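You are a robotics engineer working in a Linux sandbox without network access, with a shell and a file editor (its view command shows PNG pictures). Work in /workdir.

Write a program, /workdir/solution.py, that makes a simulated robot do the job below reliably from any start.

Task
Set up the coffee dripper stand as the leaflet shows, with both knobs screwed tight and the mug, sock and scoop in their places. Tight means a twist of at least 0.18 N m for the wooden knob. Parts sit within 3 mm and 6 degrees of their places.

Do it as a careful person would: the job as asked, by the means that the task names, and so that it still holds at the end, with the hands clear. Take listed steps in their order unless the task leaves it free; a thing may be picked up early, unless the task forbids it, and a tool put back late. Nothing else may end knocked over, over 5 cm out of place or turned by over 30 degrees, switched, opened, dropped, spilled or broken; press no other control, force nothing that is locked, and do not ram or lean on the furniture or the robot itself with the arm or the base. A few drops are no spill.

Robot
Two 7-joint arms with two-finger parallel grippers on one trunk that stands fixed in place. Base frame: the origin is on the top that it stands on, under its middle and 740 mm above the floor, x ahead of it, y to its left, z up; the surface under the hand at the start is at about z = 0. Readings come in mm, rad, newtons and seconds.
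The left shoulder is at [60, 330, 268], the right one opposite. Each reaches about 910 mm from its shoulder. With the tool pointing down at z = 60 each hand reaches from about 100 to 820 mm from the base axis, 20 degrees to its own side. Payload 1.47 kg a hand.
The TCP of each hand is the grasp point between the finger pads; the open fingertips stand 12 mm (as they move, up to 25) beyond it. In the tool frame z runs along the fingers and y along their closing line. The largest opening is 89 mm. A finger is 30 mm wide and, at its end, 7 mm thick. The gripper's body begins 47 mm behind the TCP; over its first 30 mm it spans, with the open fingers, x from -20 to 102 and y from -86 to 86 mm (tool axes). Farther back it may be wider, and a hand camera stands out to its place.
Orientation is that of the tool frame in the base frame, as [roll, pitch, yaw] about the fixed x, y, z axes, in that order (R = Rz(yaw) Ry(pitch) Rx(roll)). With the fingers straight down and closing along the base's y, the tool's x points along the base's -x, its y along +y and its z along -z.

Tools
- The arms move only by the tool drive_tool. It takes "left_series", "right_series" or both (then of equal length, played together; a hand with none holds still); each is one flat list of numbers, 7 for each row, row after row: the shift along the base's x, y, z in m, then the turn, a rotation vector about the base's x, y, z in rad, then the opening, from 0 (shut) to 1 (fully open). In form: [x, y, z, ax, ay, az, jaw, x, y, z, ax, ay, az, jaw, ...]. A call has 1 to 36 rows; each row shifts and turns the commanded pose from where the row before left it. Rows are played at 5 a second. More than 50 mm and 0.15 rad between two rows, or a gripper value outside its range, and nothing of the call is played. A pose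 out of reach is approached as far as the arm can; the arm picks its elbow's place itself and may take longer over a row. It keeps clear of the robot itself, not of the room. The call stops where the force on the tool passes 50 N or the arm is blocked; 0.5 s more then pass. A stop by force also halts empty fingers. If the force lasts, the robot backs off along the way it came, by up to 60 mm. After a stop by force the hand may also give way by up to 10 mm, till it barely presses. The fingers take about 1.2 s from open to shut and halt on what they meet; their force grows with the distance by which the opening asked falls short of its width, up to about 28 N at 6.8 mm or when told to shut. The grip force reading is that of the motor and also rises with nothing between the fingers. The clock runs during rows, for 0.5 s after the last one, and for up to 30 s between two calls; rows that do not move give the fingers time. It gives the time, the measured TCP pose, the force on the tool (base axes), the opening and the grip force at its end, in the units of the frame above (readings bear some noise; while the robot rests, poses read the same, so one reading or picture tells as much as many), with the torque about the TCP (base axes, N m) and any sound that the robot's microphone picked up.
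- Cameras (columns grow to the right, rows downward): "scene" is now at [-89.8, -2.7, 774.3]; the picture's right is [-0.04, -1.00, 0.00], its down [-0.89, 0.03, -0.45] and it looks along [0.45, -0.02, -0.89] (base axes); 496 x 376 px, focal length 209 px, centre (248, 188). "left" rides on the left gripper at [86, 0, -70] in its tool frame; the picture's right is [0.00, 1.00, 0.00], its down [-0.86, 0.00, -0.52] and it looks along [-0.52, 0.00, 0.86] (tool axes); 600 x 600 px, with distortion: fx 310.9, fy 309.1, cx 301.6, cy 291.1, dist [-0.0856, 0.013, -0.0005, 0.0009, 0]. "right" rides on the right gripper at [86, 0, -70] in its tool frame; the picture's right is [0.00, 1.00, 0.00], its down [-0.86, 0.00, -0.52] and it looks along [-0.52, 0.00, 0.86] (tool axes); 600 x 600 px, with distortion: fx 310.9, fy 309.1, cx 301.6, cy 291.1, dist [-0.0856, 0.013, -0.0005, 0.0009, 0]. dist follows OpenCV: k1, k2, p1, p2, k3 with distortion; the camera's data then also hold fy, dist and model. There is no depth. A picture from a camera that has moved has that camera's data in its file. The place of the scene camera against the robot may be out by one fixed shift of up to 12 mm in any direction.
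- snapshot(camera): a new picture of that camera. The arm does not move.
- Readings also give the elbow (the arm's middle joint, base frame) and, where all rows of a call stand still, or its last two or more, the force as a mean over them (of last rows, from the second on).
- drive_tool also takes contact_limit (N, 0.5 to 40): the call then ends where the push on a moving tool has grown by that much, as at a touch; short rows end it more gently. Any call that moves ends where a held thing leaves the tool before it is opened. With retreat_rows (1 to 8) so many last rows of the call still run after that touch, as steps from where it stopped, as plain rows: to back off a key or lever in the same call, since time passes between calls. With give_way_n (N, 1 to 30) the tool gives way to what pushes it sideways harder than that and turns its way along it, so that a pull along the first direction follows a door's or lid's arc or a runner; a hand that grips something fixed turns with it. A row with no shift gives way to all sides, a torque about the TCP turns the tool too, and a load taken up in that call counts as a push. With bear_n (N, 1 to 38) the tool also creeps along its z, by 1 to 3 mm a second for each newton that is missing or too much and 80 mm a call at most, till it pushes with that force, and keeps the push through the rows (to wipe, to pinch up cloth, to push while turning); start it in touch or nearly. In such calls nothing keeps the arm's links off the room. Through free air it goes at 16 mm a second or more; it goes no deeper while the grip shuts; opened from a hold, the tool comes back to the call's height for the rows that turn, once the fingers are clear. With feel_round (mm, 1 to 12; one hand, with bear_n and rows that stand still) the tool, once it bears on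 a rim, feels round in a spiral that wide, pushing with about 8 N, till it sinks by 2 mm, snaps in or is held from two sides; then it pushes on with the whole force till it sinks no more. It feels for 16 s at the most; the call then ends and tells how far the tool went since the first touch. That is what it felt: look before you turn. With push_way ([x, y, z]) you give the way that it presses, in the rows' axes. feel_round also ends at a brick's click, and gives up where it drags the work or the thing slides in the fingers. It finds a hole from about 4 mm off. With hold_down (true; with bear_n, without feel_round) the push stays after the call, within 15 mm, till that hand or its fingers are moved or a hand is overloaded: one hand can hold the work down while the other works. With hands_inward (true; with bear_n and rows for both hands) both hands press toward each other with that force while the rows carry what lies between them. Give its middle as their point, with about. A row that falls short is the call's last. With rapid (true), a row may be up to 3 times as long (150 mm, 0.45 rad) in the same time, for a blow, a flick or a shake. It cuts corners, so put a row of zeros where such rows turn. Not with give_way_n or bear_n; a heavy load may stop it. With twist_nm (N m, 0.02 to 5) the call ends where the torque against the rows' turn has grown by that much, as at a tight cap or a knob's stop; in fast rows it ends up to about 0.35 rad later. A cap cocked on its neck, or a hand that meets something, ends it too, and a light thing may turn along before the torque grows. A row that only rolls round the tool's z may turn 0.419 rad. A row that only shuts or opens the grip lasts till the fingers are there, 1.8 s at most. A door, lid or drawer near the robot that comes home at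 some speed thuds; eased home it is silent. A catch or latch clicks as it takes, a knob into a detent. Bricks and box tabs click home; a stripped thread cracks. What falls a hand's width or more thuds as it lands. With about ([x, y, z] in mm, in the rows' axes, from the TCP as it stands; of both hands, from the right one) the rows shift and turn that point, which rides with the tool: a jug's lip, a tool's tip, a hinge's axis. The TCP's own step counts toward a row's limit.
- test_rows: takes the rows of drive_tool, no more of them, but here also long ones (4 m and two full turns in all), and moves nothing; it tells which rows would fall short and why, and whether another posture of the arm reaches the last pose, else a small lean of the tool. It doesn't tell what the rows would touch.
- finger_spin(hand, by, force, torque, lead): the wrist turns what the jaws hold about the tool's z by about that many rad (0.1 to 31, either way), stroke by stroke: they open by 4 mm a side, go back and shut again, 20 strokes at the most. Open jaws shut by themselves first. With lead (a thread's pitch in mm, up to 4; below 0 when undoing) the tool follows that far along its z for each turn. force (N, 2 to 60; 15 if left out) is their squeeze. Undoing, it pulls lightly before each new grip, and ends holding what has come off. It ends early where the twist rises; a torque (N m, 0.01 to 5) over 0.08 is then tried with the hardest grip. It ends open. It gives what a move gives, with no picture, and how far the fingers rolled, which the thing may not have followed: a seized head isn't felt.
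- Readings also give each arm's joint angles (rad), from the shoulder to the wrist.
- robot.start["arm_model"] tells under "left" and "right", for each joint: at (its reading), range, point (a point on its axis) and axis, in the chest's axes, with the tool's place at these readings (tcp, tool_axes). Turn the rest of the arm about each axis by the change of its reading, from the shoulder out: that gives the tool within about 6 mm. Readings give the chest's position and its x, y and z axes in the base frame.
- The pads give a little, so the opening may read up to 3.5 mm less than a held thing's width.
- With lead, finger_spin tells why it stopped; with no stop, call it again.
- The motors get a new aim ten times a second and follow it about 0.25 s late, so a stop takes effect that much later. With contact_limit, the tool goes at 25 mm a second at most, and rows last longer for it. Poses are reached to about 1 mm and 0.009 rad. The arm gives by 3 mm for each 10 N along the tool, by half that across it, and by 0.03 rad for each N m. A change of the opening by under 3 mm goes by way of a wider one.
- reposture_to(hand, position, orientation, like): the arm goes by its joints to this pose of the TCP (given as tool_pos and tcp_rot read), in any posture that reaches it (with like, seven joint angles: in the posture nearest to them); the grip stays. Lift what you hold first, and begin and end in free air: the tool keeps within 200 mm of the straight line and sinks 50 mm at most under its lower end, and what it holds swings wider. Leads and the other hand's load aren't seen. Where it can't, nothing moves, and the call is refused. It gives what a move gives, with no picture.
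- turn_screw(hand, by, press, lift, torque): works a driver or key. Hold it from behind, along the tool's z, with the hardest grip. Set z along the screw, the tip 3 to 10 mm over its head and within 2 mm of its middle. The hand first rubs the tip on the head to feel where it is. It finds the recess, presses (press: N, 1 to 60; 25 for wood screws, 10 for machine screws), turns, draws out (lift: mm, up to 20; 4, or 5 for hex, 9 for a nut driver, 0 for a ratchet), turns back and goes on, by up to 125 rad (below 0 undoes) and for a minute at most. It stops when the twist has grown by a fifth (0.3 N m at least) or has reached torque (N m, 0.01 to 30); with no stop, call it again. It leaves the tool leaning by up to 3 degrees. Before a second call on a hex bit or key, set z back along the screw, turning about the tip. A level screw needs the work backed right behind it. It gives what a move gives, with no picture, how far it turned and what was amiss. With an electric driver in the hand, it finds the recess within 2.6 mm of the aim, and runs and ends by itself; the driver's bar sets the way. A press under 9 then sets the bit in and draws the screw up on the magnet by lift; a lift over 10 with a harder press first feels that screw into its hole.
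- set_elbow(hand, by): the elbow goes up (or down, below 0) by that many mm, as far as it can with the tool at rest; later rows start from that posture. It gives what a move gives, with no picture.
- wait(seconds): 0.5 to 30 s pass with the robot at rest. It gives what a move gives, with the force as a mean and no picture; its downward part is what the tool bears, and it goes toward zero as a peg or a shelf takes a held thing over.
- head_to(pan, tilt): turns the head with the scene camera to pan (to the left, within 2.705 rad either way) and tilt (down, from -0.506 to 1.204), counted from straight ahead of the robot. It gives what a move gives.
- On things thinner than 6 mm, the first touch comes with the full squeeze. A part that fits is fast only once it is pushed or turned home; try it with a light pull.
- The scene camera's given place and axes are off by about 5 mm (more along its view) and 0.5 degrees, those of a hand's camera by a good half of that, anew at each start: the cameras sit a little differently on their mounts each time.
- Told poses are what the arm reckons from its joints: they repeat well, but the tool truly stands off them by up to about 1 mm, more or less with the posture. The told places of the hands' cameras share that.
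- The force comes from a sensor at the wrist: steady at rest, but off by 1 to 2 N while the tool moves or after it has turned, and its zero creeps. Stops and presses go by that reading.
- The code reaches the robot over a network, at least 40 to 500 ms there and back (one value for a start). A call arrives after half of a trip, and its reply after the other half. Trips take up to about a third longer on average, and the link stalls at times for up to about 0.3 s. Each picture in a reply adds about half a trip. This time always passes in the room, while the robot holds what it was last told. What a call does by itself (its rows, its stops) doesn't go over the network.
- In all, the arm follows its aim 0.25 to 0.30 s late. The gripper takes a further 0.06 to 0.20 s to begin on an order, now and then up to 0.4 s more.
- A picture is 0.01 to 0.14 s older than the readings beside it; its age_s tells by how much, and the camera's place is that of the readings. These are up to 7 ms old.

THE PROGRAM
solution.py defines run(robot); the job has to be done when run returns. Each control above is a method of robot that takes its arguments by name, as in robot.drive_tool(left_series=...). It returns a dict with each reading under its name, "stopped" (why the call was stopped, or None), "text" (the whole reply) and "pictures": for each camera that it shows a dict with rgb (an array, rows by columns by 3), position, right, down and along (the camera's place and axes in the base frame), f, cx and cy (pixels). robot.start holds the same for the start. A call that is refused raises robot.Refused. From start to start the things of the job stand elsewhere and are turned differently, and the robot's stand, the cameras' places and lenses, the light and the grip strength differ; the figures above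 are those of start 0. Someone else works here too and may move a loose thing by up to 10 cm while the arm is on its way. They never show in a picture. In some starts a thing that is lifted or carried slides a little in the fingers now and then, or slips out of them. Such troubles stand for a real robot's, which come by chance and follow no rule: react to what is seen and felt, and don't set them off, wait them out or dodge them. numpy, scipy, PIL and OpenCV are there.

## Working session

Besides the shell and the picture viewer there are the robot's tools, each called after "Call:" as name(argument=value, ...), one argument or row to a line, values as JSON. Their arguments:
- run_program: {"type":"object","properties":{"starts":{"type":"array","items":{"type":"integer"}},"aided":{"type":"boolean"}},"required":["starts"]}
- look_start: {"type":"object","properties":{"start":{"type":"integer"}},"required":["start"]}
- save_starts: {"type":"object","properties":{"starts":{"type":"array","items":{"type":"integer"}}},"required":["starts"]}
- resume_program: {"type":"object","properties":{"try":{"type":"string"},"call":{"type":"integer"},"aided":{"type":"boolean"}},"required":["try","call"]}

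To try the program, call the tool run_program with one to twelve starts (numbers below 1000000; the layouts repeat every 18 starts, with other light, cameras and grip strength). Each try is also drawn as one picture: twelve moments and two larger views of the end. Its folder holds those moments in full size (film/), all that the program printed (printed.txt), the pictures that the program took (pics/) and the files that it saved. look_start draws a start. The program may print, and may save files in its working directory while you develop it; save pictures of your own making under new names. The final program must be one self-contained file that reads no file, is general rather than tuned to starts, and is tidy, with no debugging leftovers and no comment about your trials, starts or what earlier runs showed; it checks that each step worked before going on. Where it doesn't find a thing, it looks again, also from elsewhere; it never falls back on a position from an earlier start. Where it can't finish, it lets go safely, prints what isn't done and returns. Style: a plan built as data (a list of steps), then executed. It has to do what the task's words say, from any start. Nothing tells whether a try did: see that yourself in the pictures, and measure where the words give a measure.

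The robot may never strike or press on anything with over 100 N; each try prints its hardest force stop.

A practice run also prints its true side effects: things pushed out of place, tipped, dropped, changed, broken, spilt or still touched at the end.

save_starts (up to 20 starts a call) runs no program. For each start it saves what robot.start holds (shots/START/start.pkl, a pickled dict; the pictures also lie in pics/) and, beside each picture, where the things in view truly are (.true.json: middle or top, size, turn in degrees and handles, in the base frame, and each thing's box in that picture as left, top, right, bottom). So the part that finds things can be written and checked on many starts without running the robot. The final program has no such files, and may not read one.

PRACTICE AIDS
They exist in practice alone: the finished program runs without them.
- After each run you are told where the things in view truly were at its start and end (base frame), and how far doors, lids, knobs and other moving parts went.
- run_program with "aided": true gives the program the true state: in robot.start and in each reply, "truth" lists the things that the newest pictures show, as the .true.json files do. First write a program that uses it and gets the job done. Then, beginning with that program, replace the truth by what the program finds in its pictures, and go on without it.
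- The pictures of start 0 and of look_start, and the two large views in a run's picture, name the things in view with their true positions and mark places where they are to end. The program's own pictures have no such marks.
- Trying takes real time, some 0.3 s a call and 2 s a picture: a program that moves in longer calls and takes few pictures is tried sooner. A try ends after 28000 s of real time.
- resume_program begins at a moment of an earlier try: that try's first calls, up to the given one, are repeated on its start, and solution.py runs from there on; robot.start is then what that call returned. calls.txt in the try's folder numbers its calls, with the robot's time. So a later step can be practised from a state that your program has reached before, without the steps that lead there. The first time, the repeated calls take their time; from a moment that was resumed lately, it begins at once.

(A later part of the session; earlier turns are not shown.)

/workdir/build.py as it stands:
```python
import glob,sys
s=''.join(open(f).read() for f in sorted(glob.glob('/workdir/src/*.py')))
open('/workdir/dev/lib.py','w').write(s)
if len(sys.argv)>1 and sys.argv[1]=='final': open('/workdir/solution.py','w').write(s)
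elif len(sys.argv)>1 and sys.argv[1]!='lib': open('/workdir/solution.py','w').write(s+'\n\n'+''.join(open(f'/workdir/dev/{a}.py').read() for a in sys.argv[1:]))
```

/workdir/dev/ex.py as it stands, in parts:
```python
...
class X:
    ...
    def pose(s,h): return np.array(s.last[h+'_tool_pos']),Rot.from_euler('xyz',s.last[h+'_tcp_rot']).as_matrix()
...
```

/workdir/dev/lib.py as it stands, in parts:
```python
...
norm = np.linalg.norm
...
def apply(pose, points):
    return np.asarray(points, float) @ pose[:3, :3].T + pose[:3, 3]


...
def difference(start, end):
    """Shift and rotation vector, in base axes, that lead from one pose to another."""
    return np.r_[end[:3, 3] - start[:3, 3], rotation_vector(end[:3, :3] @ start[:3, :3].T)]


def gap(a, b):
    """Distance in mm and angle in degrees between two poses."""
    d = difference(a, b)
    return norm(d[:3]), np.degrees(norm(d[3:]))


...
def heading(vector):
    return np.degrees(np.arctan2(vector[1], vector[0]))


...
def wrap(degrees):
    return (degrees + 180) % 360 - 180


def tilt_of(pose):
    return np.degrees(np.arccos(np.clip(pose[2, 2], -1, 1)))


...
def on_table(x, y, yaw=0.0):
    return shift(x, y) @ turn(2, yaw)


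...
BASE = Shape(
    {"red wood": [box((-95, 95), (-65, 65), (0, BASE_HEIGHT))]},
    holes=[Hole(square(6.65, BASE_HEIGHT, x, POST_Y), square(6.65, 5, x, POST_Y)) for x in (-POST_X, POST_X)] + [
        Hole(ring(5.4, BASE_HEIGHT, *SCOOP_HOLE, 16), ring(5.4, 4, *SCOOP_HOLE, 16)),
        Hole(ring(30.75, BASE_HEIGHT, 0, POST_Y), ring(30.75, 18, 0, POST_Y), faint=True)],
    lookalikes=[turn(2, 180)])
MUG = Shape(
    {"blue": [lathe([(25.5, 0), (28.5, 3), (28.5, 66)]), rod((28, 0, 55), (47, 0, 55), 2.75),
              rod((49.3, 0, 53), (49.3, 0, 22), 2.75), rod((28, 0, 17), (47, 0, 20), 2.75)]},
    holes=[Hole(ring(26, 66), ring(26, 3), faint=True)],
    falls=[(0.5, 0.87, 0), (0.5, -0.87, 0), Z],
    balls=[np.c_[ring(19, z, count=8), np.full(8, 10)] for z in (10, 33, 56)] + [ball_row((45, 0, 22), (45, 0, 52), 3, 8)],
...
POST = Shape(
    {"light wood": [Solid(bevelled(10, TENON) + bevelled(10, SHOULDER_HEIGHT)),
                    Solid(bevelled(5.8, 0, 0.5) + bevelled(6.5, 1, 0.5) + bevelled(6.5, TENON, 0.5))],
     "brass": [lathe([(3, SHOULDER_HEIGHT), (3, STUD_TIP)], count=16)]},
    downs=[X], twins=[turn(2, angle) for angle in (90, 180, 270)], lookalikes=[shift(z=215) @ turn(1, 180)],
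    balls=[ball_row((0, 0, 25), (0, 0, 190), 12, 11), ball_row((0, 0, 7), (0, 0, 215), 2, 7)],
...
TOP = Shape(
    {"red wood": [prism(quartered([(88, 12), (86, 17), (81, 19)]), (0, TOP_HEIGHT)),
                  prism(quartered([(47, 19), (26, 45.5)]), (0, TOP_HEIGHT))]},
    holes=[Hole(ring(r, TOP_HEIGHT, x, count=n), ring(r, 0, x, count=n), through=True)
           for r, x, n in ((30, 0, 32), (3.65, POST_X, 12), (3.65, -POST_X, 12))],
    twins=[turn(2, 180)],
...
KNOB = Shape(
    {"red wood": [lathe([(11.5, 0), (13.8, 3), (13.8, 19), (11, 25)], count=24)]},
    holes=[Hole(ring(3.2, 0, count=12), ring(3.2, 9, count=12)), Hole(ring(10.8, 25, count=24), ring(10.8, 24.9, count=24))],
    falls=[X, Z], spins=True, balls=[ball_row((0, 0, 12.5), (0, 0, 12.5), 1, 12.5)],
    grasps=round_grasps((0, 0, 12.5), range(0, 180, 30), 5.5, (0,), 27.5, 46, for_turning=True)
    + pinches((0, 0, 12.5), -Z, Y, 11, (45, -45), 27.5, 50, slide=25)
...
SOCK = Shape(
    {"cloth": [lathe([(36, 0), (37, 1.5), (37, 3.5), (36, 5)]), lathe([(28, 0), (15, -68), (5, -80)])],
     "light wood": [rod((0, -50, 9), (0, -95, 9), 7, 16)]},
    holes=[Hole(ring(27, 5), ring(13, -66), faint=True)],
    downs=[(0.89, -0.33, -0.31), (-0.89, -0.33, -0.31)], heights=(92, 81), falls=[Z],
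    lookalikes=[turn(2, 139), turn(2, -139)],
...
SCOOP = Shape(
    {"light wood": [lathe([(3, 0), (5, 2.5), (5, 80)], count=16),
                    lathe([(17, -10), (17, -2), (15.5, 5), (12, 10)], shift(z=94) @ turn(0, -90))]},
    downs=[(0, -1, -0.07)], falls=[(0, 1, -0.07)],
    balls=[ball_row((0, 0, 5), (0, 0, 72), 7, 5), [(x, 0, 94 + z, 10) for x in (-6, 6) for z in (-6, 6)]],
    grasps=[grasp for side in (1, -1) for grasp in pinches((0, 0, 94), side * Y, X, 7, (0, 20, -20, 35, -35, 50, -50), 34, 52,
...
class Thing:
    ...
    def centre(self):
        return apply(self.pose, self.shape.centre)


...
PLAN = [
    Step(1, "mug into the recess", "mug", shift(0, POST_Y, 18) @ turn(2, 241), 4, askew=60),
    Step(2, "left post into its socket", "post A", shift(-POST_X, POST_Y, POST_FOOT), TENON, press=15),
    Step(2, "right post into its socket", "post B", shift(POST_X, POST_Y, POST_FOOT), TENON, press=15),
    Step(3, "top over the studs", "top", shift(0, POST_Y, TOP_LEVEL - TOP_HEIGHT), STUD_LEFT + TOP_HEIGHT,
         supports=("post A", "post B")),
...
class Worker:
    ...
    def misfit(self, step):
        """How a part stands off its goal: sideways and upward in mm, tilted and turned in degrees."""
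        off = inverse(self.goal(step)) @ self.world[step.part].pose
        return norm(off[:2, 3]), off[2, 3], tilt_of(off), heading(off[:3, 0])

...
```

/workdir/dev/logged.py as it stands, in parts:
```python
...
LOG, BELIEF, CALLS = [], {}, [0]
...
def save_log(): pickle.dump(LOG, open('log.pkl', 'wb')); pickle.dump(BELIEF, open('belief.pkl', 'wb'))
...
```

```bash
cd /workdir; cat > dev/r_full.py <<'EOF'
TRACE = open('trace.txt', 'w'); WK = []
def tr(*a): print('%4d %4.0f' % (CALLS[0], WK[0].body.readings['clock']), *a, file=TRACE, flush=True)
def spy(cls, name, before=None, after=None):
    old = getattr(cls, name)
    def new(self, *a, **k):
        if before: before(self, *a, **k)
        t = time.process_time()
        try: r = old(self, *a, **k)
        except Trouble as e:
            if name in ('advance', 'calibrate', 'review'): tr('  TROUBLE', e)
            raise
        if after: after(self, r, time.process_time() - t, *a, **k)
        return r
    setattr(cls, name, new)
def stepof(thing): return next((s for s in PLAN if s.part == thing.name), None)
def mis(thing):
    try: return np.round(WK[0].misfit(stepof(thing)), 1)
    except Exception: return ''
KIND = {'dripper base': BASE, 'dripper post': POST, 'dripper top': TOP, 'enamel mug': MUG, 'cotton coffee sock': SOCK, 'coffee scoop': SCOOP, 'wooden knob': KNOB}
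def truth_of(thing):
    items = [t for l in LOG[-3:][::-1] for t in l['truth'] or [] if KIND.get(t['name']) is thing.shape]
    if not items or thing.pose is None: return ''
    t = min(items, key=lambda t: round(norm(np.array(t['centre']) - thing.centre) / 15))
    return 'belief %s %.0f/%.0f true %s %.0f/%.0f' % (thing.centre.round(1), heading(thing.pose[:3, 0]), tilt_of(thing.pose), t['centre'], t['yaw'], t['tilt'])
def sup(s): return '%.2f/%d' % (s.share, s.count)
spy(Worker, '__init__', after=lambda s, r, t, *a: WK.append(s))
spy(Worker, 'advance', before=lambda s, st: tr('==', st.title))
spy(Worker, 'review', before=lambda s: tr('== review'))
spy(Worker, 'next_leg', after=lambda s, r, t, st, th: tr('  leg', th.name, r and (r.hand, r.end.final, round(r.cost, 1)), 'cpu %.0f' % t))
spy(Worker, 'check', after=lambda s, r, t, st, v: tr('  checked', st.part, st in s.done, mis(s.world[st.part])))
spy(Eyes, 'measure_on_stand', after=lambda s, r, t, th, v, *a: tr('   on stand', th.name, len(v), sup(r), mis(th), truth_of(th)))
spy(Eyes, 'measure_loose', after=lambda s, r, t, th, v, *a: tr('   loose', th.name, len(v), sup(r), truth_of(th)))
spy(Eyes, 'is_still_at', after=lambda s, r, t, th, p, *a: tr('   still', th.name, r, np.round(gap(th.pose, p), 1), truth_of(th)))
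spy(Eyes, 'find_again', before=lambda s, th, *a: tr('   FIND AGAIN', th.name))
spy(Hands, 'lower', after=lambda s, r, t, st, h, tool: tr('   lower', r, difference(tool, s.world.tool[h])[:3].round(1)))
spy(Hands, 'grip', after=lambda s, r, t, th, h, g: th.seat is None and tr('   grip', h, s.world.opening[h], g.width))
spy(Hands, 'turn_in_seat', before=lambda s, th, a: tr('   turn', th.name, round(a)))
spy(Body, 'roll', after=lambda s, r, t, h, a, p, **f: f and tr('    roll %.0f pace %.0f' % (a, p), f, r, 'o', s.world.opening[h], 'T', s.readings[h + '_torque'][2], 'yaw %.0f' % heading(s.world.tool[h][:3, 0])))
spy(Body, 'travel', after=lambda s, r, t, o: t > 6 and tr('   slow travel', r, 'cpu %.0f' % t))
def verdict():
    """Errors against the true base, from the newest truth."""
    seen = {}
    for l in LOG[-12:]:
        for t in l['truth'] or []: seen[t['name'], round(t['centre'][0] / 40), round(t['centre'][1] / 40)] = t
    bases = [t for t in seen.values() if t['name'] == 'dripper base']
    if not bases: return
    B = on_table(*bases[-1]['centre'][:2], bases[-1]['yaw']); out = []
    for st in PLAN:
        th = WK[0].world[st.part]; c = apply(B @ st.seat, th.shape.centre)
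        items = [t for t in seen.values() if KIND.get(t['name']) is th.shape]
        if not items: out.append(st.part + ' ?'); continue
        t = min(items, key=lambda t: norm(t['centre'] - c))
        out.append('%s %s t%.0f' % (st.part, np.int_(np.round(t['centre'] - c)), t['tilt']) + (' y%.0f' % wrap(t['yaw'] - heading((B @ st.seat)[:3, 0])) if st.askew else ''))
    print('VERDICT', '; '.join(out)); tr('VERDICT', '; '.join(out))
real_run = run
def run(robot):
    try: real_run(robot)
    except Exception: traceback.print_exc()
    print('cpu %.0f pics %d' % (time.process_time(), len(LOG))); verdict(); save_log()
EOF
python3 build.py logged r_full; cd dev; export OMP_NUM_THREADS=1 OPENBLAS_NUM_THREADS=1
```

```text
(no output)
```

Call:
run_program(
  starts=[112,114,118,121],
  aided=true,
)

```text
start 112: the program ran to its end; ended at 1528 s after 764 calls; force stops 0; side effects: none; picture: runs/017_start112/film.png
truly, at the start (base frame, mm): dripper base middle [347.0, 152.0, 11.0], turned -126.0 degrees; dripper post middle [285.0, -27.0, 10.0], turned 33.0 degrees; dripper post middle [254.0, -128.0, 10.0], turned 59.0 degrees; dripper top middle [479.0, 350.0, 7.0], turned -53.0 degrees; enamel mug middle [436.0, -53.0, 33.0], turned -51.0 degrees; cotton coffee sock middle [97.0, -175.0, 53.0], turned -35.0 degrees; coffee scoop middle [608.0, 186.0, 9.0], turned 25.0 degrees; wooden knob middle [577.0, 111.0, 13.0], turned -82.0 degrees; wooden knob middle [603.0, 48.0, 13.0], turned -119.0 degrees; leaflet middle [373.0, 555.0, 133.0], turned 41.0 degrees; scoop block middle [679.0, 283.0, 13.0], turned 45.0 degrees; clay beaker middle [86.0, -104.0, 46.0], turned 60.0 degrees
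truly, at the end (base frame, mm): dripper base middle [347.0, 153.0, 11.0], turned -127.0 degrees; dripper post middle [310.0, 97.0, 118.0], turned 50.0 degrees; dripper post middle [392.0, 204.0, 118.0], turned 140.0 degrees; dripper top middle [352.0, 150.0, 214.0], turned -127.0 degrees; enamel mug middle [347.0, 162.0, 51.0], turned 113.0 degrees; cotton coffee sock middle [329.0, 167.0, 189.0], turned -127.0 degrees; coffee scoop middle [272.0, 125.0, 62.0], turned -129.0 degrees; wooden knob middle [310.0, 97.0, 234.0], turned 152.0 degrees; wooden knob middle [392.0, 204.0, 233.0], turned 92.0 degrees; leaflet middle [373.0, 555.0, 133.0], turned 41.0 degrees
truly, parts that move: inner terrace door slides from 0 (shut) to 2200 (open) mm: 1150 at the start, 1150 to 1150 on the way, 1150 at the end; middle terrace door slides from 0 (shut) to 1120 (open) mm: 0 at the start, 0 to 0 on the way, 0 at the end
mug into the recess: the mug is not where it was; trying again
top over the studs: the top slipped out of the fingers; trying again
   !! 246 reposture_to stopped (left hand): the held thing left the tool; the commanded pose is now the measured one
top over the studs: the left arm was stopped on its way: stopped (left hand): the held thing left the tool; the commanded pose is now the measured one; trying again
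sock into the top: the sock did not go in; trying again
The dripper stand is set up.
cpu 312 pics 152
VERDICT mug [1 1 0] t0 y-1; post A [0 0 0] t0; post B [0 1 0] t0; top [1 0 0] t0; knob A [0 0 0] t0; knob B [0 1 0] t0; sock [1 0 0] t0 y0; scoop [1 0 2] t0 y-2

start 114: the program ran to its end; ended at 1332 s after 690 calls; force stops 0; side effects: none; picture: runs/017_start114/film.png
truly, at the start (base frame, mm): dripper base middle [334.0, 93.0, 11.0], turned 41.0 degrees; dripper post middle [288.0, -93.0, 10.0], turned 36.0 degrees; dripper post middle [203.0, -112.0, 10.0], turned 47.0 degrees; dripper top middle [600.0, 346.0, 7.0], turned -139.0 degrees; enamel mug middle [200.0, -222.0, 33.0], turned -142.0 degrees; cotton coffee sock middle [71.0, 97.0, 15.0], turned -123.0 degrees; coffee scoop middle [752.0, 321.0, 9.0], turned -132.0 degrees; wooden knob middle [281.0, 210.0, 13.0], turned -2.0 degrees; wooden knob middle [537.0, 72.0, 13.0], turned -14.0 degrees; scoop block middle [679.0, 283.0, 13.0], turned 45.0 degrees; leaflet middle [330.0, 557.0, 133.0], turned 36.0 degrees
truly, at the end (base frame, mm): dripper base middle [336.0, 94.0, 11.0], turned 42.0 degrees; dripper post middle [283.0, 52.0, 118.0], turned -50.0 degrees; dripper post middle [383.0, 143.0, 118.0], turned 129.0 degrees; dripper top middle [333.0, 98.0, 214.0], turned 43.0 degrees; enamel mug middle [342.0, 106.0, 51.0], turned 42.0 degrees; cotton coffee sock middle [353.0, 76.0, 189.0], turned 42.0 degrees; coffee scoop middle [415.0, 107.0, 62.0], turned 43.0 degrees; wooden knob middle [283.0, 52.0, 233.0], turned 21.0 degrees; wooden knob middle [383.0, 143.0, 233.0], turned 13.0 degrees; leaflet middle [330.0, 557.0, 133.0], turned 36.0 degrees
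truly, parts that move: inner terrace door slides from 0 (shut) to 2200 (open) mm: 1150 at the start, 1150 to 1150 on the way, 1150 at the end; middle terrace door slides from 0 (shut) to 1120 (open) mm: 0 at the start, 0 to 0 on the way, 0 at the end
mug into the recess: the mug is not where it was; trying again
mug into the recess: the mug is not where it was; trying again
mug into the recess: the fingers met something on their way to the mug; trying again
sock into the top: the left arm cannot get there with the sock; trying again
scoop into its hole: the scoop does not sit well; trying again
The dripper stand is set up.
cpu 311 pics 140
VERDICT mug [ 7 20  0] t0 y119; post A [1 0 0] t0; post B [0 0 0] t0; top [0 0 0] t0; knob A [1 0 0] t0; knob B [0 0 0] t0; sock [1 0 0] t0 y0; scoop [-1  0  2] t0 y1

start 118: the program ran to its end; ended at 1887 s after 983 calls; force stops 0; side effects: none; picture: runs/017_start118/film.png
truly, at the start (base frame, mm): dripper base middle [384.0, -11.0, 11.0], turned -14.0 degrees; dripper post middle [196.0, -19.0, 10.0], turned 49.0 degrees; dripper post middle [212.0, -143.0, 10.0], turned 44.0 degrees; dripper top middle [514.0, 297.0, 7.0], turned -136.0 degrees; enamel mug middle [217.0, -238.0, 33.0], turned -56.0 degrees; cotton coffee sock middle [-40.0, -162.0, 15.0], turned -132.0 degrees; coffee scoop middle [587.0, 166.0, 9.0], turned 91.0 degrees; wooden knob middle [520.0, 59.0, 13.0], turned 106.0 degrees; wooden knob middle [796.0, 253.0, 13.0], turned -40.0 degrees; clay beaker middle [64.0, -106.0, 46.0], turned 45.0 degrees; leaflet middle [418.0, 528.0, 133.0], turned 45.0 degrees
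truly, at the end (base frame, mm): dripper base middle [381.0, -15.0, 11.0], turned -17.0 degrees; dripper post middle [317.0, 10.0, 118.0], turned 162.0 degrees; dripper post middle [447.0, -30.0, 118.0], turned 160.0 degrees; dripper top middle [383.0, -10.0, 214.0], turned -16.0 degrees; enamel mug middle [374.0, -18.0, 51.0], turned -136.0 degrees; cotton coffee sock middle [375.0, -39.0, 189.0], turned -16.0 degrees; coffee scoop middle [433.0, -76.0, 62.0], turned -78.0 degrees; wooden knob middle [317.0, 10.0, 233.0], turned 70.0 degrees; wooden knob middle [447.0, -30.0, 233.0], turned -140.0 degrees; leaflet middle [418.0, 528.0, 133.0], turned 45.0 degrees; scoop block middle [679.0, 283.0, 13.0], turned 45.0 degrees
truly, parts that move: inner terrace door slides from 0 (shut) to 2200 (open) mm: 1150 at the start, 1150 to 1150 on the way, 1150 at the end; middle terrace door slides from 0 (shut) to 1120 (open) mm: 0 at the start, 0 to 0 on the way, 0 at the end
left post into its socket: the post A did not go in; trying again
scoop into its hole: the scoop is not where it was; trying again
scoop into its hole: the scoop does not sit well; trying again
scoop into its hole: the scoop is not where it was; trying again
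scoop into its hole: the scoop did not go in; trying again
scoop into its hole: the scoop did not go in; trying again
scoop into its hole: the scoop did not go in; trying again
scoop into its hole: the scoop has shifted in the fingers; trying again
scoop into its hole: the scoop did not go in; trying again
scoop into its hole: the scoop did not go in; trying again
scoop into its hole: the scoop has shifted in the fingers; trying again
scoop into its hole: no way was found to carry the scoop; trying again
Giving up: scoop into its hole: out of attempts
Not done: scoop into its hole
cpu 412 pics 159
VERDICT mug [0 0 0] t0 y0; post A [0 0 0] t0; post B [0 0 0] t0; top [1 0 0] t0; knob A [0 0 0] t0; knob B [0 0 0] t0; sock [ 1 -1  0] t0 y1; scoop [ 1  3 66] t3 y-61

start 121: the program ran to its end; ended at 1039 s after 543 calls; force stops 0; side effects: none; picture: runs/017_start121/film.png
truly, at the start (base frame, mm): dripper base middle [351.0, 65.0, 11.0], turned -46.0 degrees; dripper post middle [212.0, 4.0, 10.0], turned 42.0 degrees; dripper post middle [232.0, -129.0, 10.0], turned 65.0 degrees; dripper top middle [565.0, 247.0, 7.0], turned -39.0 degrees; enamel mug middle [168.0, -241.0, 33.0], turned -65.0 degrees; cotton coffee sock middle [75.0, -116.0, 60.0], turned 46.0 degrees; coffee scoop middle [416.0, 283.0, 9.0], turned -135.0 degrees; wooden knob middle [715.0, 166.0, 13.0], turned 43.0 degrees; wooden knob middle [783.0, 330.0, 13.0], turned -71.0 degrees; leaflet middle [386.0, 549.0, 133.0], turned 45.0 degrees; scoop block middle [679.0, 283.0, 13.0], turned 45.0 degrees; clay beaker middle [54.0, -96.0, 46.0], turned 54.0 degrees
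truly, at the end (base frame, mm): dripper base middle [352.0, 65.0, 11.0], turned -46.0 degrees; dripper post middle [309.0, 118.0, 118.0], turned 41.0 degrees; dripper post middle [402.0, 20.0, 118.0], turned 135.0 degrees; dripper top middle [356.0, 69.0, 214.0], turned 134.0 degrees; enamel mug middle [344.0, 66.0, 51.0], turned -169.0 degrees; cotton coffee sock middle [75.0, -116.0, 60.0], turned 46.0 degrees; coffee scoop middle [416.0, 283.0, 9.0], turned -135.0 degrees; wooden knob middle [309.0, 118.0, 233.0], turned -29.0 degrees; wooden knob middle [402.0, 20.0, 239.0], turned 133.0 degrees; inner terrace door middle [-378.0, 270.0, 625.0], slid to 1150.0 (shut 0.0, open 2200.0); middle terrace door middle [-418.0, 298.0, 626.0], slid to 0.0 (shut 0.0, open 1120.0)
truly, parts that move: inner terrace door slides from 0 (shut) to 2200 (open) mm: 1150 at the start, 1150 to 1150 on the way, 1150 at the end; middle terrace door slides from 0 (shut) to 1120 (open) mm: 0 at the start, 0 to 0 on the way, 0 at the end
left knob screwed tight: the knob A is not where it was; trying again
right knob screwed tight: the knob B is not where it was; trying again
right knob screwed tight: the knob B is not where it was; trying again
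right knob screwed tight: the knob B is not where it was; trying again
right knob screwed tight: the knob B is not where it was; trying again
right knob screwed tight: the knob B is not where it was; trying again
right knob screwed tight: the knob B is not where it was; trying again
right knob screwed tight: the knob B is not where it was; trying again
right knob screwed tight: the knob B is not where it was; trying again
right knob screwed tight: the knob B is not where it was; trying again
right knob screwed tight: the knob B is not where it was; trying again
right knob screwed tight: the knob B is not where it was; trying again
right knob screwed tight: the knob B is not where it was; trying again
right knob screwed tight: the knob B is not where it was; trying again
Giving up: right knob screwed tight: out of attempts
Not done: right knob screwed tight; sock into the top; scoop into its hole
cpu 266 pics 127
VERDICT mug [0 1 0] t0 y-4; post A [1 1 0] t0; post B [-1  0  0] t0; top [0 1 0] t0; knob A [1 1 0] t0; knob B [-1  0  6] t0; sock [-260 -164 -129] t0 y92; scoop [ 48 297 -50] t86 y-89
```

```bash
cd /workdir/runs; grep -v "roll" 017_start112/trace.txt | cut -c1-170 | head -150
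```

```text
  18   35    loose base 5 0.98/767 belief [345.5 153.6  11. ] -126/0 true [347.0, 152.0, 11.0] -126/0
  18   35    loose top 5 0.87/719 belief [476.3 348.9   7.1] 128/0 true [479.0, 350.0, 7.0] -53/0
  18   35    loose post A 5 0.96/476 belief [282.2 -25.6  10.1] 172/90 true [285.0, -27.0, 10.0] 33/90
  18   35    loose post B 5 0.99/395 belief [ 252.3 -125.7   10. ] -116/90 true [254.0, -128.0, 10.0] 59/90
  18   35    loose mug 5 0.72/283 belief [434.9 -51.5  33.1] -51/0 true [436.0, -53.0, 33.0] -51/0
  18   35    loose beaker 5 0.82/79 
  18   35    loose sock 5 0.96/118 belief [  96.5 -171.9   56.5] -35/11 true [97.0, -175.0, 53.0] -35/10
  18   35    loose block 5 0.99/199 
  18   35    loose scoop 5 0.96/224 belief [605.1 184.2  12.4] 26/89 true [608.0, 186.0, 9.0] 25/86
  18   35    loose knob A 5 0.77/150 belief [600.9  46.4  12.6] -0/0 true [603.0, 48.0, 13.0] -119/0
  18   35    loose knob B 5 0.77/145 belief [574.7 109.8  12.6] 0/0 true [577.0, 111.0, 13.0] -82/0
  26   88    slow travel left cpu 7
  36  103    loose base 6 0.96/1841 belief [347.3 151.8  11.3] -126/0 true [347.0, 152.0, 11.0] -126/0
  36  103 == mug into the recess
  38  110    loose mug 1 0.67/134 belief [436.6 -52.9  33.2] -51/0 true [436.0, -53.0, 33.0] -51/0
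  38  110   leg mug ('right', True, np.float64(3.2)) cpu 0
  42  118    still mug True [1.1 0. ] belief [436.5 -51.8  33.3] -51/0 true [436.0, -53.0, 33.0] -51/0
  48  127    still mug True [0.5 2.3] belief [436.1 -51.6  33.3] -54/0 true [436.0, -53.0, 33.0] -51/0
  49  130    grip right 56.8 57
  61  150    on stand mug 3 0.67/572 [ 1.9 25.6  1.7  2.9] belief [345.1 159.5  77.8] 118/1 true [345.0, 161.0, 76.0] 117/0
  66  159    lower True [0.3 0.1 0.6]
  68  159    on stand mug 2 0.68/315 [0.2 1.2 1.1 1. ] belief [344.7 159.2  52.7] 116/2 true [345.0, 161.0, 51.0] 114/2
  72  164    on stand mug 2 0.66/351 [2.4 0.7 1.8 3.7] belief [345.8 158.2  51.9] 119/2 true [346.0, 160.0, 51.0] 115/0
  72  164   checked mug False [0.  0.  0.  3.7]
  72  164 == mug into the recess
  72  164    turn mug -4
  75  170    on stand mug 1 0.86/179 [0.7 1.  0.2 9. ] belief [344.7 158.3  52.4] 124/0 true [346.0, 160.0, 51.0] 115/0
  75  170    still mug True [1.4 5.3] belief [344.7 158.3  52.4] 124/0 true [346.0, 160.0, 51.0] 115/0
  78  175    on stand mug 1 0.75/234 [0.9 0.4 0.2 7.9] belief [345.1 158.4  51.8] 123/0 true [346.0, 160.0, 51.0] 115/0
  78  175    still mug True [0.6 1.2] belief [345.1 158.4  51.8] 123/0 true [346.0, 160.0, 51.0] 115/0
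  84  183    on stand mug 2 0.85/209 [0.7 0.9 0.3 5.1] belief [346.  158.1  52.3] 120/0 true [347.0, 160.0, 51.0] 111/0
  84  183   checked mug False [0.  0.  0.  5.1]
  84  183 == mug into the recess
  84  183    turn mug -5
  86  187    on stand mug 1 0.88/177 [0.6 1.  0.3 5.1] belief [345.9 158.3  52.4] 120/0 true [347.0, 160.0, 51.0] 111/0
  86  187    still mug True [1.3 0.3] belief [345.9 158.3  52.4] 120/0 true [347.0, 160.0, 51.0] 111/0
  89  191    on stand mug 1 0.75/231 [ 0.9  0.4  0.2 -2.3] belief [347.3 159.4  51.9] 113/0 true [347.0, 160.0, 51.0] 111/0
  89  191    still mug False [0.7 7.3] belief [347.3 159.4  51.9] 113/0 true [347.0, 160.0, 51.0] 111/0
  90  194   TROUBLE the mug is not where it was
  90  194 == mug into the recess
  92  194    on stand mug 2 0.94/213 [ 0.7  1.1  0.2 -3.9] belief [347.5 158.7  52.5] 111/0 true [347.0, 160.0, 51.0] 111/0
  92  194   checked mug False [ 0.   0.   0.  -3.9]
  92  194 == mug into the recess
  92  194    turn mug 4
  94  198    on stand mug 1 0.86/181 [ 3.5  1.8  3.9 -4.5] belief [347.5 157.4  52.4] 110/4 true [347.0, 160.0, 51.0] 111/0
  94  198    still mug True [3.3 4. ] belief [347.5 157.4  52.4] 110/4 true [347.0, 160.0, 51.0] 111/0
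  99  205    on stand mug 1 0.61/233 [ 4.2  2.4  5.  -5.7] belief [348.2 157.5  52.6] 109/5 true [347.0, 160.0, 51.0] 111/0
  99  205    still mug True [1.6 2.2] belief [348.2 157.5  52.6] 109/5 true [347.0, 160.0, 51.0] 111/0
 105  213    on stand mug 2 0.88/210 [ 3.5  2.   5.  -1.1] belief [347.2 157.1  52.4] 114/5 true [346.0, 161.0, 51.0] 115/0
 109  225    on stand mug 2 0.74/306 [ 1.8 -0.2  0.6  4.9] belief [345.3 159.9  51.2] 120/0 true [346.0, 161.0, 51.0] 115/0
 109  225   checked mug False [0.  0.  0.  4.9]
 109  225 == mug into the recess
 109  225    turn mug -5
 112  232    on stand mug 1 0.89/179 [1.2 0.7 0.4 0.4] belief [347.2 160.1  52.1] 115/0 true [346.0, 161.0, 51.0] 115/0
 112  232    still mug True [2.4 4.3] belief [347.2 160.1  52.1] 115/0 true [346.0, 161.0, 51.0] 115/0
 117  239    on stand mug 1 0.83/234 [1.3 0.3 0.5 1.1] belief [347.5 160.3  51.7] 116/0 true [346.0, 161.0, 51.0] 115/0
 117  239    still mug True [0.8 0.8] belief [347.5 160.3  51.7] 116/0 true [346.0, 161.0, 51.0] 115/0
 123  247    on stand mug 2 0.87/222 [ 1.8  0.8  0.2 -4.8] belief [348.9 160.1  52.1] 110/0 true [348.0, 161.0, 51.0] 110/0
 123  247   checked mug False [ 0.   0.   0.  -4.8]
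 123  247 == mug into the recess
 123  247    turn mug 5
 125  251    on stand mug 1 0.79/178 [ 3.7  1.4  4.1 -4.9] belief [349.7 158.9  51.8] 110/4 true [348.0, 161.0, 51.0] 110/0
 125  251    still mug True [3.6 4.2] belief [349.7 158.9  51.8] 110/4 true [348.0, 161.0, 51.0] 110/0
 132  261    on stand mug 1 0.81/230 [ 1.6  0.2  0.7 -3.9] belief [348.9 160.7  51.5] 111/1 true [348.0, 161.0, 51.0] 110/0
 132  261    still mug True [4.2 3.9] belief [348.9 160.7  51.5] 111/1 true [348.0, 161.0, 51.0] 110/0
 138  268    on stand mug 2 0.89/213 [1.6 0.6 0.4 0.1] belief [347.6 159.7  51.9] 115/0 true [347.0, 161.0, 51.0] 114/0
 138  268   checked mug True [0.  0.  0.  0.1]
 140  274    loose post A 1 1.00/248 belief [285.3 -27.6   9.9] -121/90 true [285.0, -27.0, 10.0] 33/90
 142  278    loose post B 1 1.00/234 belief [ 255.7 -128.1   10. ] -65/90 true [254.0, -128.0, 10.0] 59/90
 142  278   leg post A ('left', True, np.float64(4.5)) cpu 0
 142  278   leg post B ('left', True, np.float64(4.3)) cpu 0
 142  278   leg post B ('left', True, np.float64(4.0)) cpu 0
 142  278   leg post A ('right', True, np.float64(4.6)) cpu 0
 142  278   leg post A ('right', True, np.float64(4.6)) cpu 0
 142  278   leg post B ('left', True, np.float64(4.0)) cpu 0
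 142  278   leg post B ('left', True, np.float64(4.5)) cpu 0
 142  278   leg post A ('left', True, np.float64(4.5)) cpu 0
 142  278 == left post into its socket
 144  284    loose post A 1 1.00/234 belief [ 255.4 -128.3   10.1] -78/90 true [254.0, -128.0, 10.0] 59/90
 144  284   leg post A ('left', True, np.float64(4.0)) cpu 0
 149  296    still post A True [1.8 0.1] belief [ 253.9 -127.3   10.2] -59/90 true [254.0, -128.0, 10.0] 59/90
 155  305    still post A True [0.6 0. ] belief [ 253.6 -126.9   10.3] -50/90 true [254.0, -128.0, 10.0] 59/90
 156  308    grip left 20.0 20
 165  324    on stand post A 3 0.88/560 [ 2.2 44.6  0.2 -1.3] belief [391.3 202.6 162.4] -127/0 true [392.0, 202.0, 162.0] 144/0
 173  338    lower True [ 0.5 -0.8  0.8]
 175  338    on stand post A 2 0.84/390 [0.1 1.1 0.2 0.3] belief [390.9 204.7 119. ] -126/0 true [391.0, 204.0, 118.0] 145/0
 179  344    on stand post A 2 0.87/490 [0.4 0.2 0.4 2.4] belief [391.2 203.7 118.9] -124/0 true [391.0, 204.0, 118.0] 145/0
 179  344   checked post A True [0.  0.  0.  2.4]
 179  344 == right post into its socket
 181  351    loose post B 1 0.98/242 belief [285.  -26.6   9.9] -105/90 true [285.0, -27.0, 10.0] 33/90
 181  351   leg post B ('right', True, np.float64(4.5)) cpu 0
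 184  356    still post B True [1.  0.1] belief [284.1 -26.1  10.1] -161/90 true [285.0, -27.0, 10.0] 33/90
 190  364    still post B True [0.4 0. ] belief [284.4 -26.   10.2] -158/90 true [285.0, -27.0, 10.0] 33/90
 191  366    grip right 20.0 20
 200  398    slow travel left cpu 14
 202  398    on stand post B 3 0.90/544 [  0.7  43.7   1.4 -89.4] belief [308.7  94.2 162. ] 144/2 true [309.0, 94.0, 161.0] 54/1
 224  431    lower True [-0.9  1.3  0.2]
 226  431    on stand post B 2 0.90/462 [  0.8   1.4   0.7 -89.8] belief [311.4  94.9 119.4] 144/1 true [311.0, 95.0, 118.0] 53/0
 230  437    on stand post B 2 0.91/556 [  0.8   0.1   0.7 -90.6] belief [310.4  94.7 118.9] 143/1 true [311.0, 94.0, 118.0] 53/0
 230  437   checked post B True [  0.    0.    0.  -90.6]
 230  437 == top over the studs
 234  445    loose top 1 0.76/339 belief [479.4 350.8   7.2] 128/0 true [479.0, 350.0, 7.0] -53/0
 234  445   leg top ('left', True, np.float64(3.7)) cpu 0
 240  455    still top True [1.9 0.1] belief [478.6 349.1   7.2] 128/0 true [479.0, 350.0, 7.0] -53/0
 243  459    still top True [0.3 0.1] belief [478.3 348.9   7.3] 128/0 true [479.0, 350.0, 7.0] -53/0
 244  462    grip left 18.4 20.6
 245  463   TROUBLE the top slipped out of the fingers
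 245  463 == top over the studs
 246  465   TROUBLE the left arm was stopped on its way: stopped (left hand): the held thing left the tool; the commanded pose is now the measured one
 246  465 == top over the studs
 248  469    loose top 1 0.35/349 belief [478.2 349.3   7. ] 0/0 true [477.0, 349.0, 7.0] -51/0
 248  469    FIND AGAIN top
 248  469    loose top 1 0.78/342 belief [477.1 348.9   7. ] 129/0 true [477.0, 349.0, 7.0] -51/0
 250  472    loose top 1 0.84/328 belief [476.4 348.2   7.1] 129/0 true [477.0, 349.0, 7.0] -51/0
 250  472   leg top ('left', True, np.float64(3.7)) cpu 0
 253  477    still top True [0.6 0.2] belief [477.  348.    7.1] 129/0 true [477.0, 349.0, 7.0] -51/0
 260  486    still top True [0.4 0.2] belief [476.8 347.7   7.2] 129/0 true [477.0, 349.0, 7.0] -51/0
 261  489    grip left 18.4 20.6
 271  515    slow travel right cpu 6
 273  515    on stand top 3 0.58/591 [   2.1   46.1    0.5 -179.5] belief [349.9 150.9 260.5] 54/1 true [350.0, 151.0, 259.0] -125/1
 273  515    on stand top 3 0.58/592 [   2.1   46.2    0.5 -179.5] belief [349.8 150.9 260.4] 54/1 true [350.0, 151.0, 259.0] -125/1
 280  543    lower True [ 0.7 -0.3  0.7]
 282  543    on stand top 2 0.56/352 [  0.9   0.7   0.6 179.8] belief [351.8 148.3 214.8] 54/0 true [352.0, 149.0, 214.0] -126/0
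 286  549    on stand top 2 0.52/469 [  1.   -0.2   0.3 179.8] belief [351.5 149.5 214.1] 54/0 true [352.0, 149.0, 214.0] -126/0
 286  549   checked top True [  0.    0.    0.  179.8]
 288  554    loose knob A 1 0.61/84 belief [603.6  47.2  12.5] -0/0 true [603.0, 48.0, 13.0] -119/0
 290  558    loose knob B 1 0.67/84 belief [576.8 110.9  12.4] -0/0 true [577.0, 111.0, 13.0] -82/0
 290  558   leg knob A ('left', True, np.float64(4.0)) cpu 0
 290  558   leg knob B ('left', True, np.float64(4.0)) cpu 0
 290  558   leg knob B ('left', True, np.float64(4.0)) cpu 0
 290  558   leg knob A ('left', True, np.float64(4.0)) cpu 0
 290  558   leg knob A ('left', True, np.float64(4.0)) cpu 0
 290  558   leg knob B ('left', True, np.float64(4.0)) cpu 0
 290  558   leg knob B ('left', True, np.float64(4.0)) cpu 0
 290  558   leg knob A ('left', True, np.float64(4.0)) cpu 0
 290  558 == left knob screwed tight
 292  562    loose knob A 1 0.60/84 belief [602.8  46.9  12.5] -0/0 true [603.0, 48.0, 13.0] -119/0
 292  562   leg knob A ('left', True, np.float64(4.0)) cpu 0
 296  570    still knob A True [1.1 0. ] belief [603.5  47.8  12.6] -0/0 true [603.0, 48.0, 13.0] -119/0
 303  580    still knob A True [1.1 0. ] belief [603.7  48.9  12.7] -0/0 true [603.0, 48.0, 13.0] -119/0
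 304  582    grip left 27.6 27.5
 314  600    on stand knob A 3 0.73/164 [ 1.6 26.3  1.6  0. ] belief [390.5 204.6 259.4] -126/1 true [390.0, 205.0, 259.0] 115/1
 320  612    lower True [ 0.4 -0.1  6.6]
 322  612    on stand knob A 2 0.58/119 [ 1.5  6.5  2.1 -0.4] belief [392.1 203.3 239.7] -126/1 true [391.0, 204.0, 239.0] 115/0
 327  621    on stand knob A 2 0.67/126 [  0.4   4.2   2.3 -60.1] belief [391.  204.5 238.5] 174/2 true [391.0, 204.0, 239.0] 56/0
 327  621   checked knob A False [  0.    4.2   0.  -60.1]
 327  621 == left knob screwed tight
 331  633    on stand knob A 1 0.00/0 [  0.    4.2   0.  -60.1] belief [391.  204.6 238.5] 174/1 true [391.0, 204.0, 239.0] 56/0
 331  633    still knob A True [0. 0.] belief [391.  204.6 238.5] 174/1 true [391.0, 204.0, 239.0] 56/0
 334  637    on stand knob A 1 0.71/38 [  0.1   4.4   0.2 -60.1] belief [391.8 203.6 238.8] 174/1 true [391.0, 204.0, 239.0] 56/0
```

```bash
cd /workdir/runs; grep "roll" 017_start112/trace.txt | cut -c1-130 | head -42; echo; grep -n -B2 -A3 "mug" 017_start114/trace.txt | grep -v "^--" | cut -c1-170 | head -60
```

```text
 336  644     roll -200 pace 20 {'twist_nm': 0.1} False o 28.0 T 0.04 yaw -146
 344  659     roll -200 pace 20 {'twist_nm': 0.1} False o 27.2 T 0.01 yaw -146
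 352  675     roll -200 pace 20 {'twist_nm': 0.1} False o 27.6 T 0.01 yaw -146
 358  687     roll -200 pace 20 {'twist_nm': 0.1} False o 27.6 T 0.02 yaw -146
 363  702     roll -200 pace 8 {'twist_nm': 0.1} False o 27.2 T 0.05 yaw -146
 371  721     roll -200 pace 8 {'twist_nm': 0.1} False o 28.0 T 0.03 yaw -146
 379  739     roll -200 pace 8 {'twist_nm': 0.1} False o 27.6 T 0.02 yaw -146
 387  758     roll -200 pace 8 {'twist_nm': 0.1} False o 28.0 T 0.02 yaw -146
 392  774     roll -200 pace 8 {'twist_nm': 0.1} False o 27.6 T 0.04 yaw -146
 396  786     roll -200 pace 8 {'twist_nm': 0.1} False o 27.6 T 0.01 yaw -146
 400  797     roll -200 pace 8 {'twist_nm': 0.1} True o 27.2 T -0.03 yaw -49
 405  811     roll -30 pace 2 {'twist_nm': 0.3} False o 26.8 T 0.25 yaw 24
 412  820     roll -200 pace 8 {'twist_nm': 0.1} True o 27.6 T -0.15 yaw 52
 416  831     roll -30 pace 2 {'twist_nm': 0.28} False o 27.2 T 0.26 yaw 25
 422  840     roll -200 pace 8 {'twist_nm': 0.1} True o 27.6 T -0.09 yaw 52
 427  853     roll -30 pace 2 {'twist_nm': 0.26} True o 27.2 T 0.16 yaw 24
 428  859     roll -30 pace 2 {'twist_nm': 0.26} False o 27.6 T 0.1 yaw -6
 435  869     roll -200 pace 8 {'twist_nm': 0.1} True o 28.0 T -0.11 yaw 53
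 439  879     roll -30 pace 2 {'twist_nm': 0.24} False o 27.6 T 0.16 yaw 24
 443  885     roll -200 pace 8 {'twist_nm': 0.1} True o 28.0 T -0.14 yaw 52
 449  894     roll -30 pace 2 {'twist_nm': 0.22} True o 28.0 T 0.01 yaw 50
 450  900     roll -30 pace 2 {'twist_nm': 0.22} True o 27.2 T 0.08 yaw 21
 451  901     roll -30 pace 2 {'twist_nm': 0.22} True o 26.8 T 0.17 yaw 18
 506 1010     roll -200 pace 20 {'twist_nm': 0.1} False o 27.6 T 0.02 yaw -146
 514 1026     roll -200 pace 20 {'twist_nm': 0.1} False o 27.2 T 0.03 yaw -147
 519 1038     roll -200 pace 20 {'twist_nm': 0.1} False o 28.0 T 0.02 yaw -146
 527 1053     roll -200 pace 20 {'twist_nm': 0.1} False o 27.2 T 0.03 yaw -146
 531 1062     roll -200 pace 20 {'twist_nm': 0.1} False o 27.6 T 0.04 yaw -146
 535 1073     roll -200 pace 20 {'twist_nm': 0.1} False o 28.0 T 0.02 yaw -146
 540 1085     roll -200 pace 20 {'twist_nm': 0.1} False o 27.2 T 0.03 yaw -147
 545 1096     roll -200 pace 20 {'twist_nm': 0.1} False o 28.0 T 0.03 yaw -146
 552 1114     roll -200 pace 8 {'twist_nm': 0.1} False o 27.6 T 0.02 yaw -146
 560 1134     roll -200 pace 8 {'twist_nm': 0.1} False o 28.0 T 0.03 yaw -146
 565 1144     roll -200 pace 8 {'twist_nm': 0.1} True o 28.0 T -0.08 yaw -10
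 573 1159     roll -30 pace 2 {'twist_nm': 0.3} False o 27.6 T 0.12 yaw 24
 581 1170     roll -200 pace 8 {'twist_nm': 0.1} True o 28.0 T -0.09 yaw 52
 589 1186     roll -30 pace 2 {'twist_nm': 0.28} False o 28.0 T 0.14 yaw 24
 597 1198     roll -200 pace 8 {'twist_nm': 0.1} True o 27.2 T -0.14 yaw 53
 605 1210     roll -30 pace 2 {'twist_nm': 0.26} True o 27.2 T -0.13 yaw 47
 606 1212     roll -30 pace 2 {'twist_nm': 0.26} True o 27.2 T -0.15 yaw 46
 607 1213     roll -30 pace 2 {'twist_nm': 0.26} True o 27.2 T -0.16 yaw 44

3-  18   32    loose post A 5 0.95/258 belief [289.6 -96.5  10. ] -65/90 true [288.0, -93.0, 10.0] 36/90
4-  18   32    loose post B 5 0.91/194 belief [ 204.3 -114.1   10. ] -10/90 true [203.0, -112.0, 10.0] 47/90
5:  18   32    loose mug 5 0.80/100 belief [ 203.7 -225.9   33. ] -144/0 true [200.0, -222.0, 33.0] -142/0
6-  18   32    loose beaker 5 1.00/76 
7-  18   32    loose sock 5 0.93/81 belief [73.8 93.4 18.7] -122/72 true [71.0, 97.0, 15.0] -123/72
8-  18   32    loose block 5 0.99/179 
11-  18   32    loose knob B 5 0.78/50 belief [281.2 208.4  12.5] 0/0 true [281.0, 210.0, 13.0] -2/0
12-  33   90    loose base 6 0.93/1945 belief [335.1  89.9  11.7] 41/0 true [334.0, 93.0, 11.0] 41/0
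13:  33   90 == mug into the recess
14:  35  101    loose mug 1 0.78/142 belief [ 200.5 -222.8   33. ] -142/0 true [200.0, -222.0, 33.0] -142/0
15:  35  101   leg mug ('left', True, np.float64(3.8)) cpu 0
16:  40  110    still mug False [0. 0.] belief [ 200.5 -222.8   33. ] -142/0 true [200.0, -222.0, 33.0] -142/0
17:  40  110   TROUBLE the mug is not where it was
18:  40  110 == mug into the recess
19:  42  113    loose mug 1 0.00/144 belief [ 200.5 -222.8   33. ] -142/0 true [200.0, -222.0, 33.0] -142/0
20:  42  113    FIND AGAIN mug
21:  42  113    loose mug 1 0.59/123 belief [ 130.8 -174.6   33. ] -29/0 true [111.0, -177.0, 33.0] -146/0
22:  44  118    loose mug 1 0.44/178 belief [ 130.8 -174.6   33. ] -29/0 true [111.0, -177.0, 33.0] -146/0
23:  44  118    FIND AGAIN mug
24:  44  118    loose mug 1 0.60/139 belief [ 122.5 -159.3   33. ] 73/0 true [111.0, -177.0, 33.0] -146/0
25:  46  124    loose mug 1 0.59/145 belief [ 121.1 -158.9   33. ] 91/0 true [111.0, -177.0, 33.0] -146/0
26:  46  124   leg mug ('left', True, np.float64(3.9)) cpu 0
27:  52  135    still mug False [ 1. 13.] belief [ 118.6 -158.3   33.1] 104/0 true [111.0, -177.0, 33.0] -146/0
28:  52  135   TROUBLE the mug is not where it was
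29:  52  135 == mug into the recess
30:  54  138    loose mug 1 0.50/158 belief [ 119.3 -158.9   33.1] 98/0 true [111.0, -177.0, 33.0] -146/0
31:  54  138   leg mug ('left', True, np.float64(4.0)) cpu 0
32:  56  141    still mug True [0. 0.] belief [ 119.3 -158.9   33.1] 98/0 true [111.0, -177.0, 33.0] -146/0
33:  63  149    still mug True [1.  0.5] belief [ 120.  -159.4   33.3] 99/0 true [111.0, -177.0, 33.0] -146/0
34-  64  152    grip left 56.8 57
35-  71  178    slow travel right cpu 12
36:  77  187    on stand mug 3 0.73/453 [ 2.  27.   0.3 -0. ] belief [331.6  83.4  78.9] -78/0 true [339.0, 103.0, 78.0] 42/0
37-  84  198    lower True [ 0.3 -1.1  0.4]
38:  86  198    on stand mug 2 0.63/336 [ 0.6  0.7  0.2 -0.3] belief [332.5  84.8  52.5] -78/0 true [340.0, 104.0, 51.0] 42/0
39:  90  203    on stand mug 2 0.65/385 [ 0.7  0.9  0.3 -4.1] belief [332.2  85.5  52.6] -82/0 true [340.0, 105.0, 51.0] 42/0
40:  90  203   checked mug False [ 0.   0.   0.  -4.1]
41:  90  203 == mug into the recess
42:  90  203    turn mug 4
43:  95  212    on stand mug 1 0.89/179 [ 0.7  0.7  0.5 -3.7] belief [333.2  84.6  52.8] -81/0 true [340.0, 105.0, 51.0] 42/0
44:  95  212    still mug True [1.7 0.6] belief [333.2  84.6  52.8] -81/0 true [340.0, 105.0, 51.0] 42/0
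45:  99  217    on stand mug 1 0.95/220 [ 0.5  0.4  0.4 -2.2] belief [333.5  84.6  52.8] -80/0 true [340.0, 105.0, 51.0] 41/0
46:  99  217    still mug True [0.1 1.4] belief [333.5  84.6  52.8] -80/0 true [340.0, 105.0, 51.0] 41/0
47: 100  219   TROUBLE the fingers met something on their way to the mug
48: 100  219 == mug into the recess
49: 102  219    on stand mug 2 0.83/228 [ 0.8  0.7  0.4 -2. ] belief [333.3  84.2  53.3] -80/0 true [340.0, 105.0, 51.0] 41/0
50: 102  219   checked mug True [ 0.  0.  0. -2.]
51- 104  226    loose post A 1 0.99/251 belief [288.  -94.   10.4] 110/90 true [288.0, -93.0, 10.0] 36/90
52- 106  229    loose post B 1 0.99/246 belief [ 203.9 -112.2   10.1] 163/90 true [203.0, -112.0, 10.0] 47/90
53- 106  229   leg post A ('left', True, np.float64(4.6)) cpu 0
222- 681 1296   checked scoop True [ 0.   0.   0.  -1.6]
223- 681 1296 == review
224: 688 1311    on stand mug 3 0.55/204 [ 0.3 -0.8  1.4 -1.3] belief [335.7  85.8  51.9] -78/1 true [342.0, 106.0, 51.0] 42/0
225: 688 1311   checked mug True [ 0.   0.   0.  -1.3]
226- 688 1311    on stand post A 3 1.00/250 [ 0.6 -0.7  0.7 -3.7] belief [282.3  50.8 118.7] 39/0 true [283.0, 52.0, 118.0] -50/0
227- 688 1311   checked post A True [ 0.   0.   0.  -3.7]
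228- 688 1311    on stand post B 3 0.93/138 [  0.   -0.3   0.7 178.1] belief [383.5 142.7 118.6] -140/0 true [383.0, 143.0, 118.0] 129/0
238- 688 1311    on stand scoop 3 0.93/100 [ 0.3  1.8  0.5 -0.7] belief [416.4 106.3  61.5] 42/0 true [415.0, 107.0, 62.0] 43/0
239- 688 1311   checked scoop True [ 0.  -0.   0.  -0.7]
240: 690 1332 VERDICT mug [ 7 20  0] t0 y119; post A [1 0 0] t0; post B [0 0 0] t0; top [0 0 0] t0; knob A [1 0 0] t0; knob B [0 0 0] t0; sock [1 0 0] t0 y0; scoop [-1  0
```

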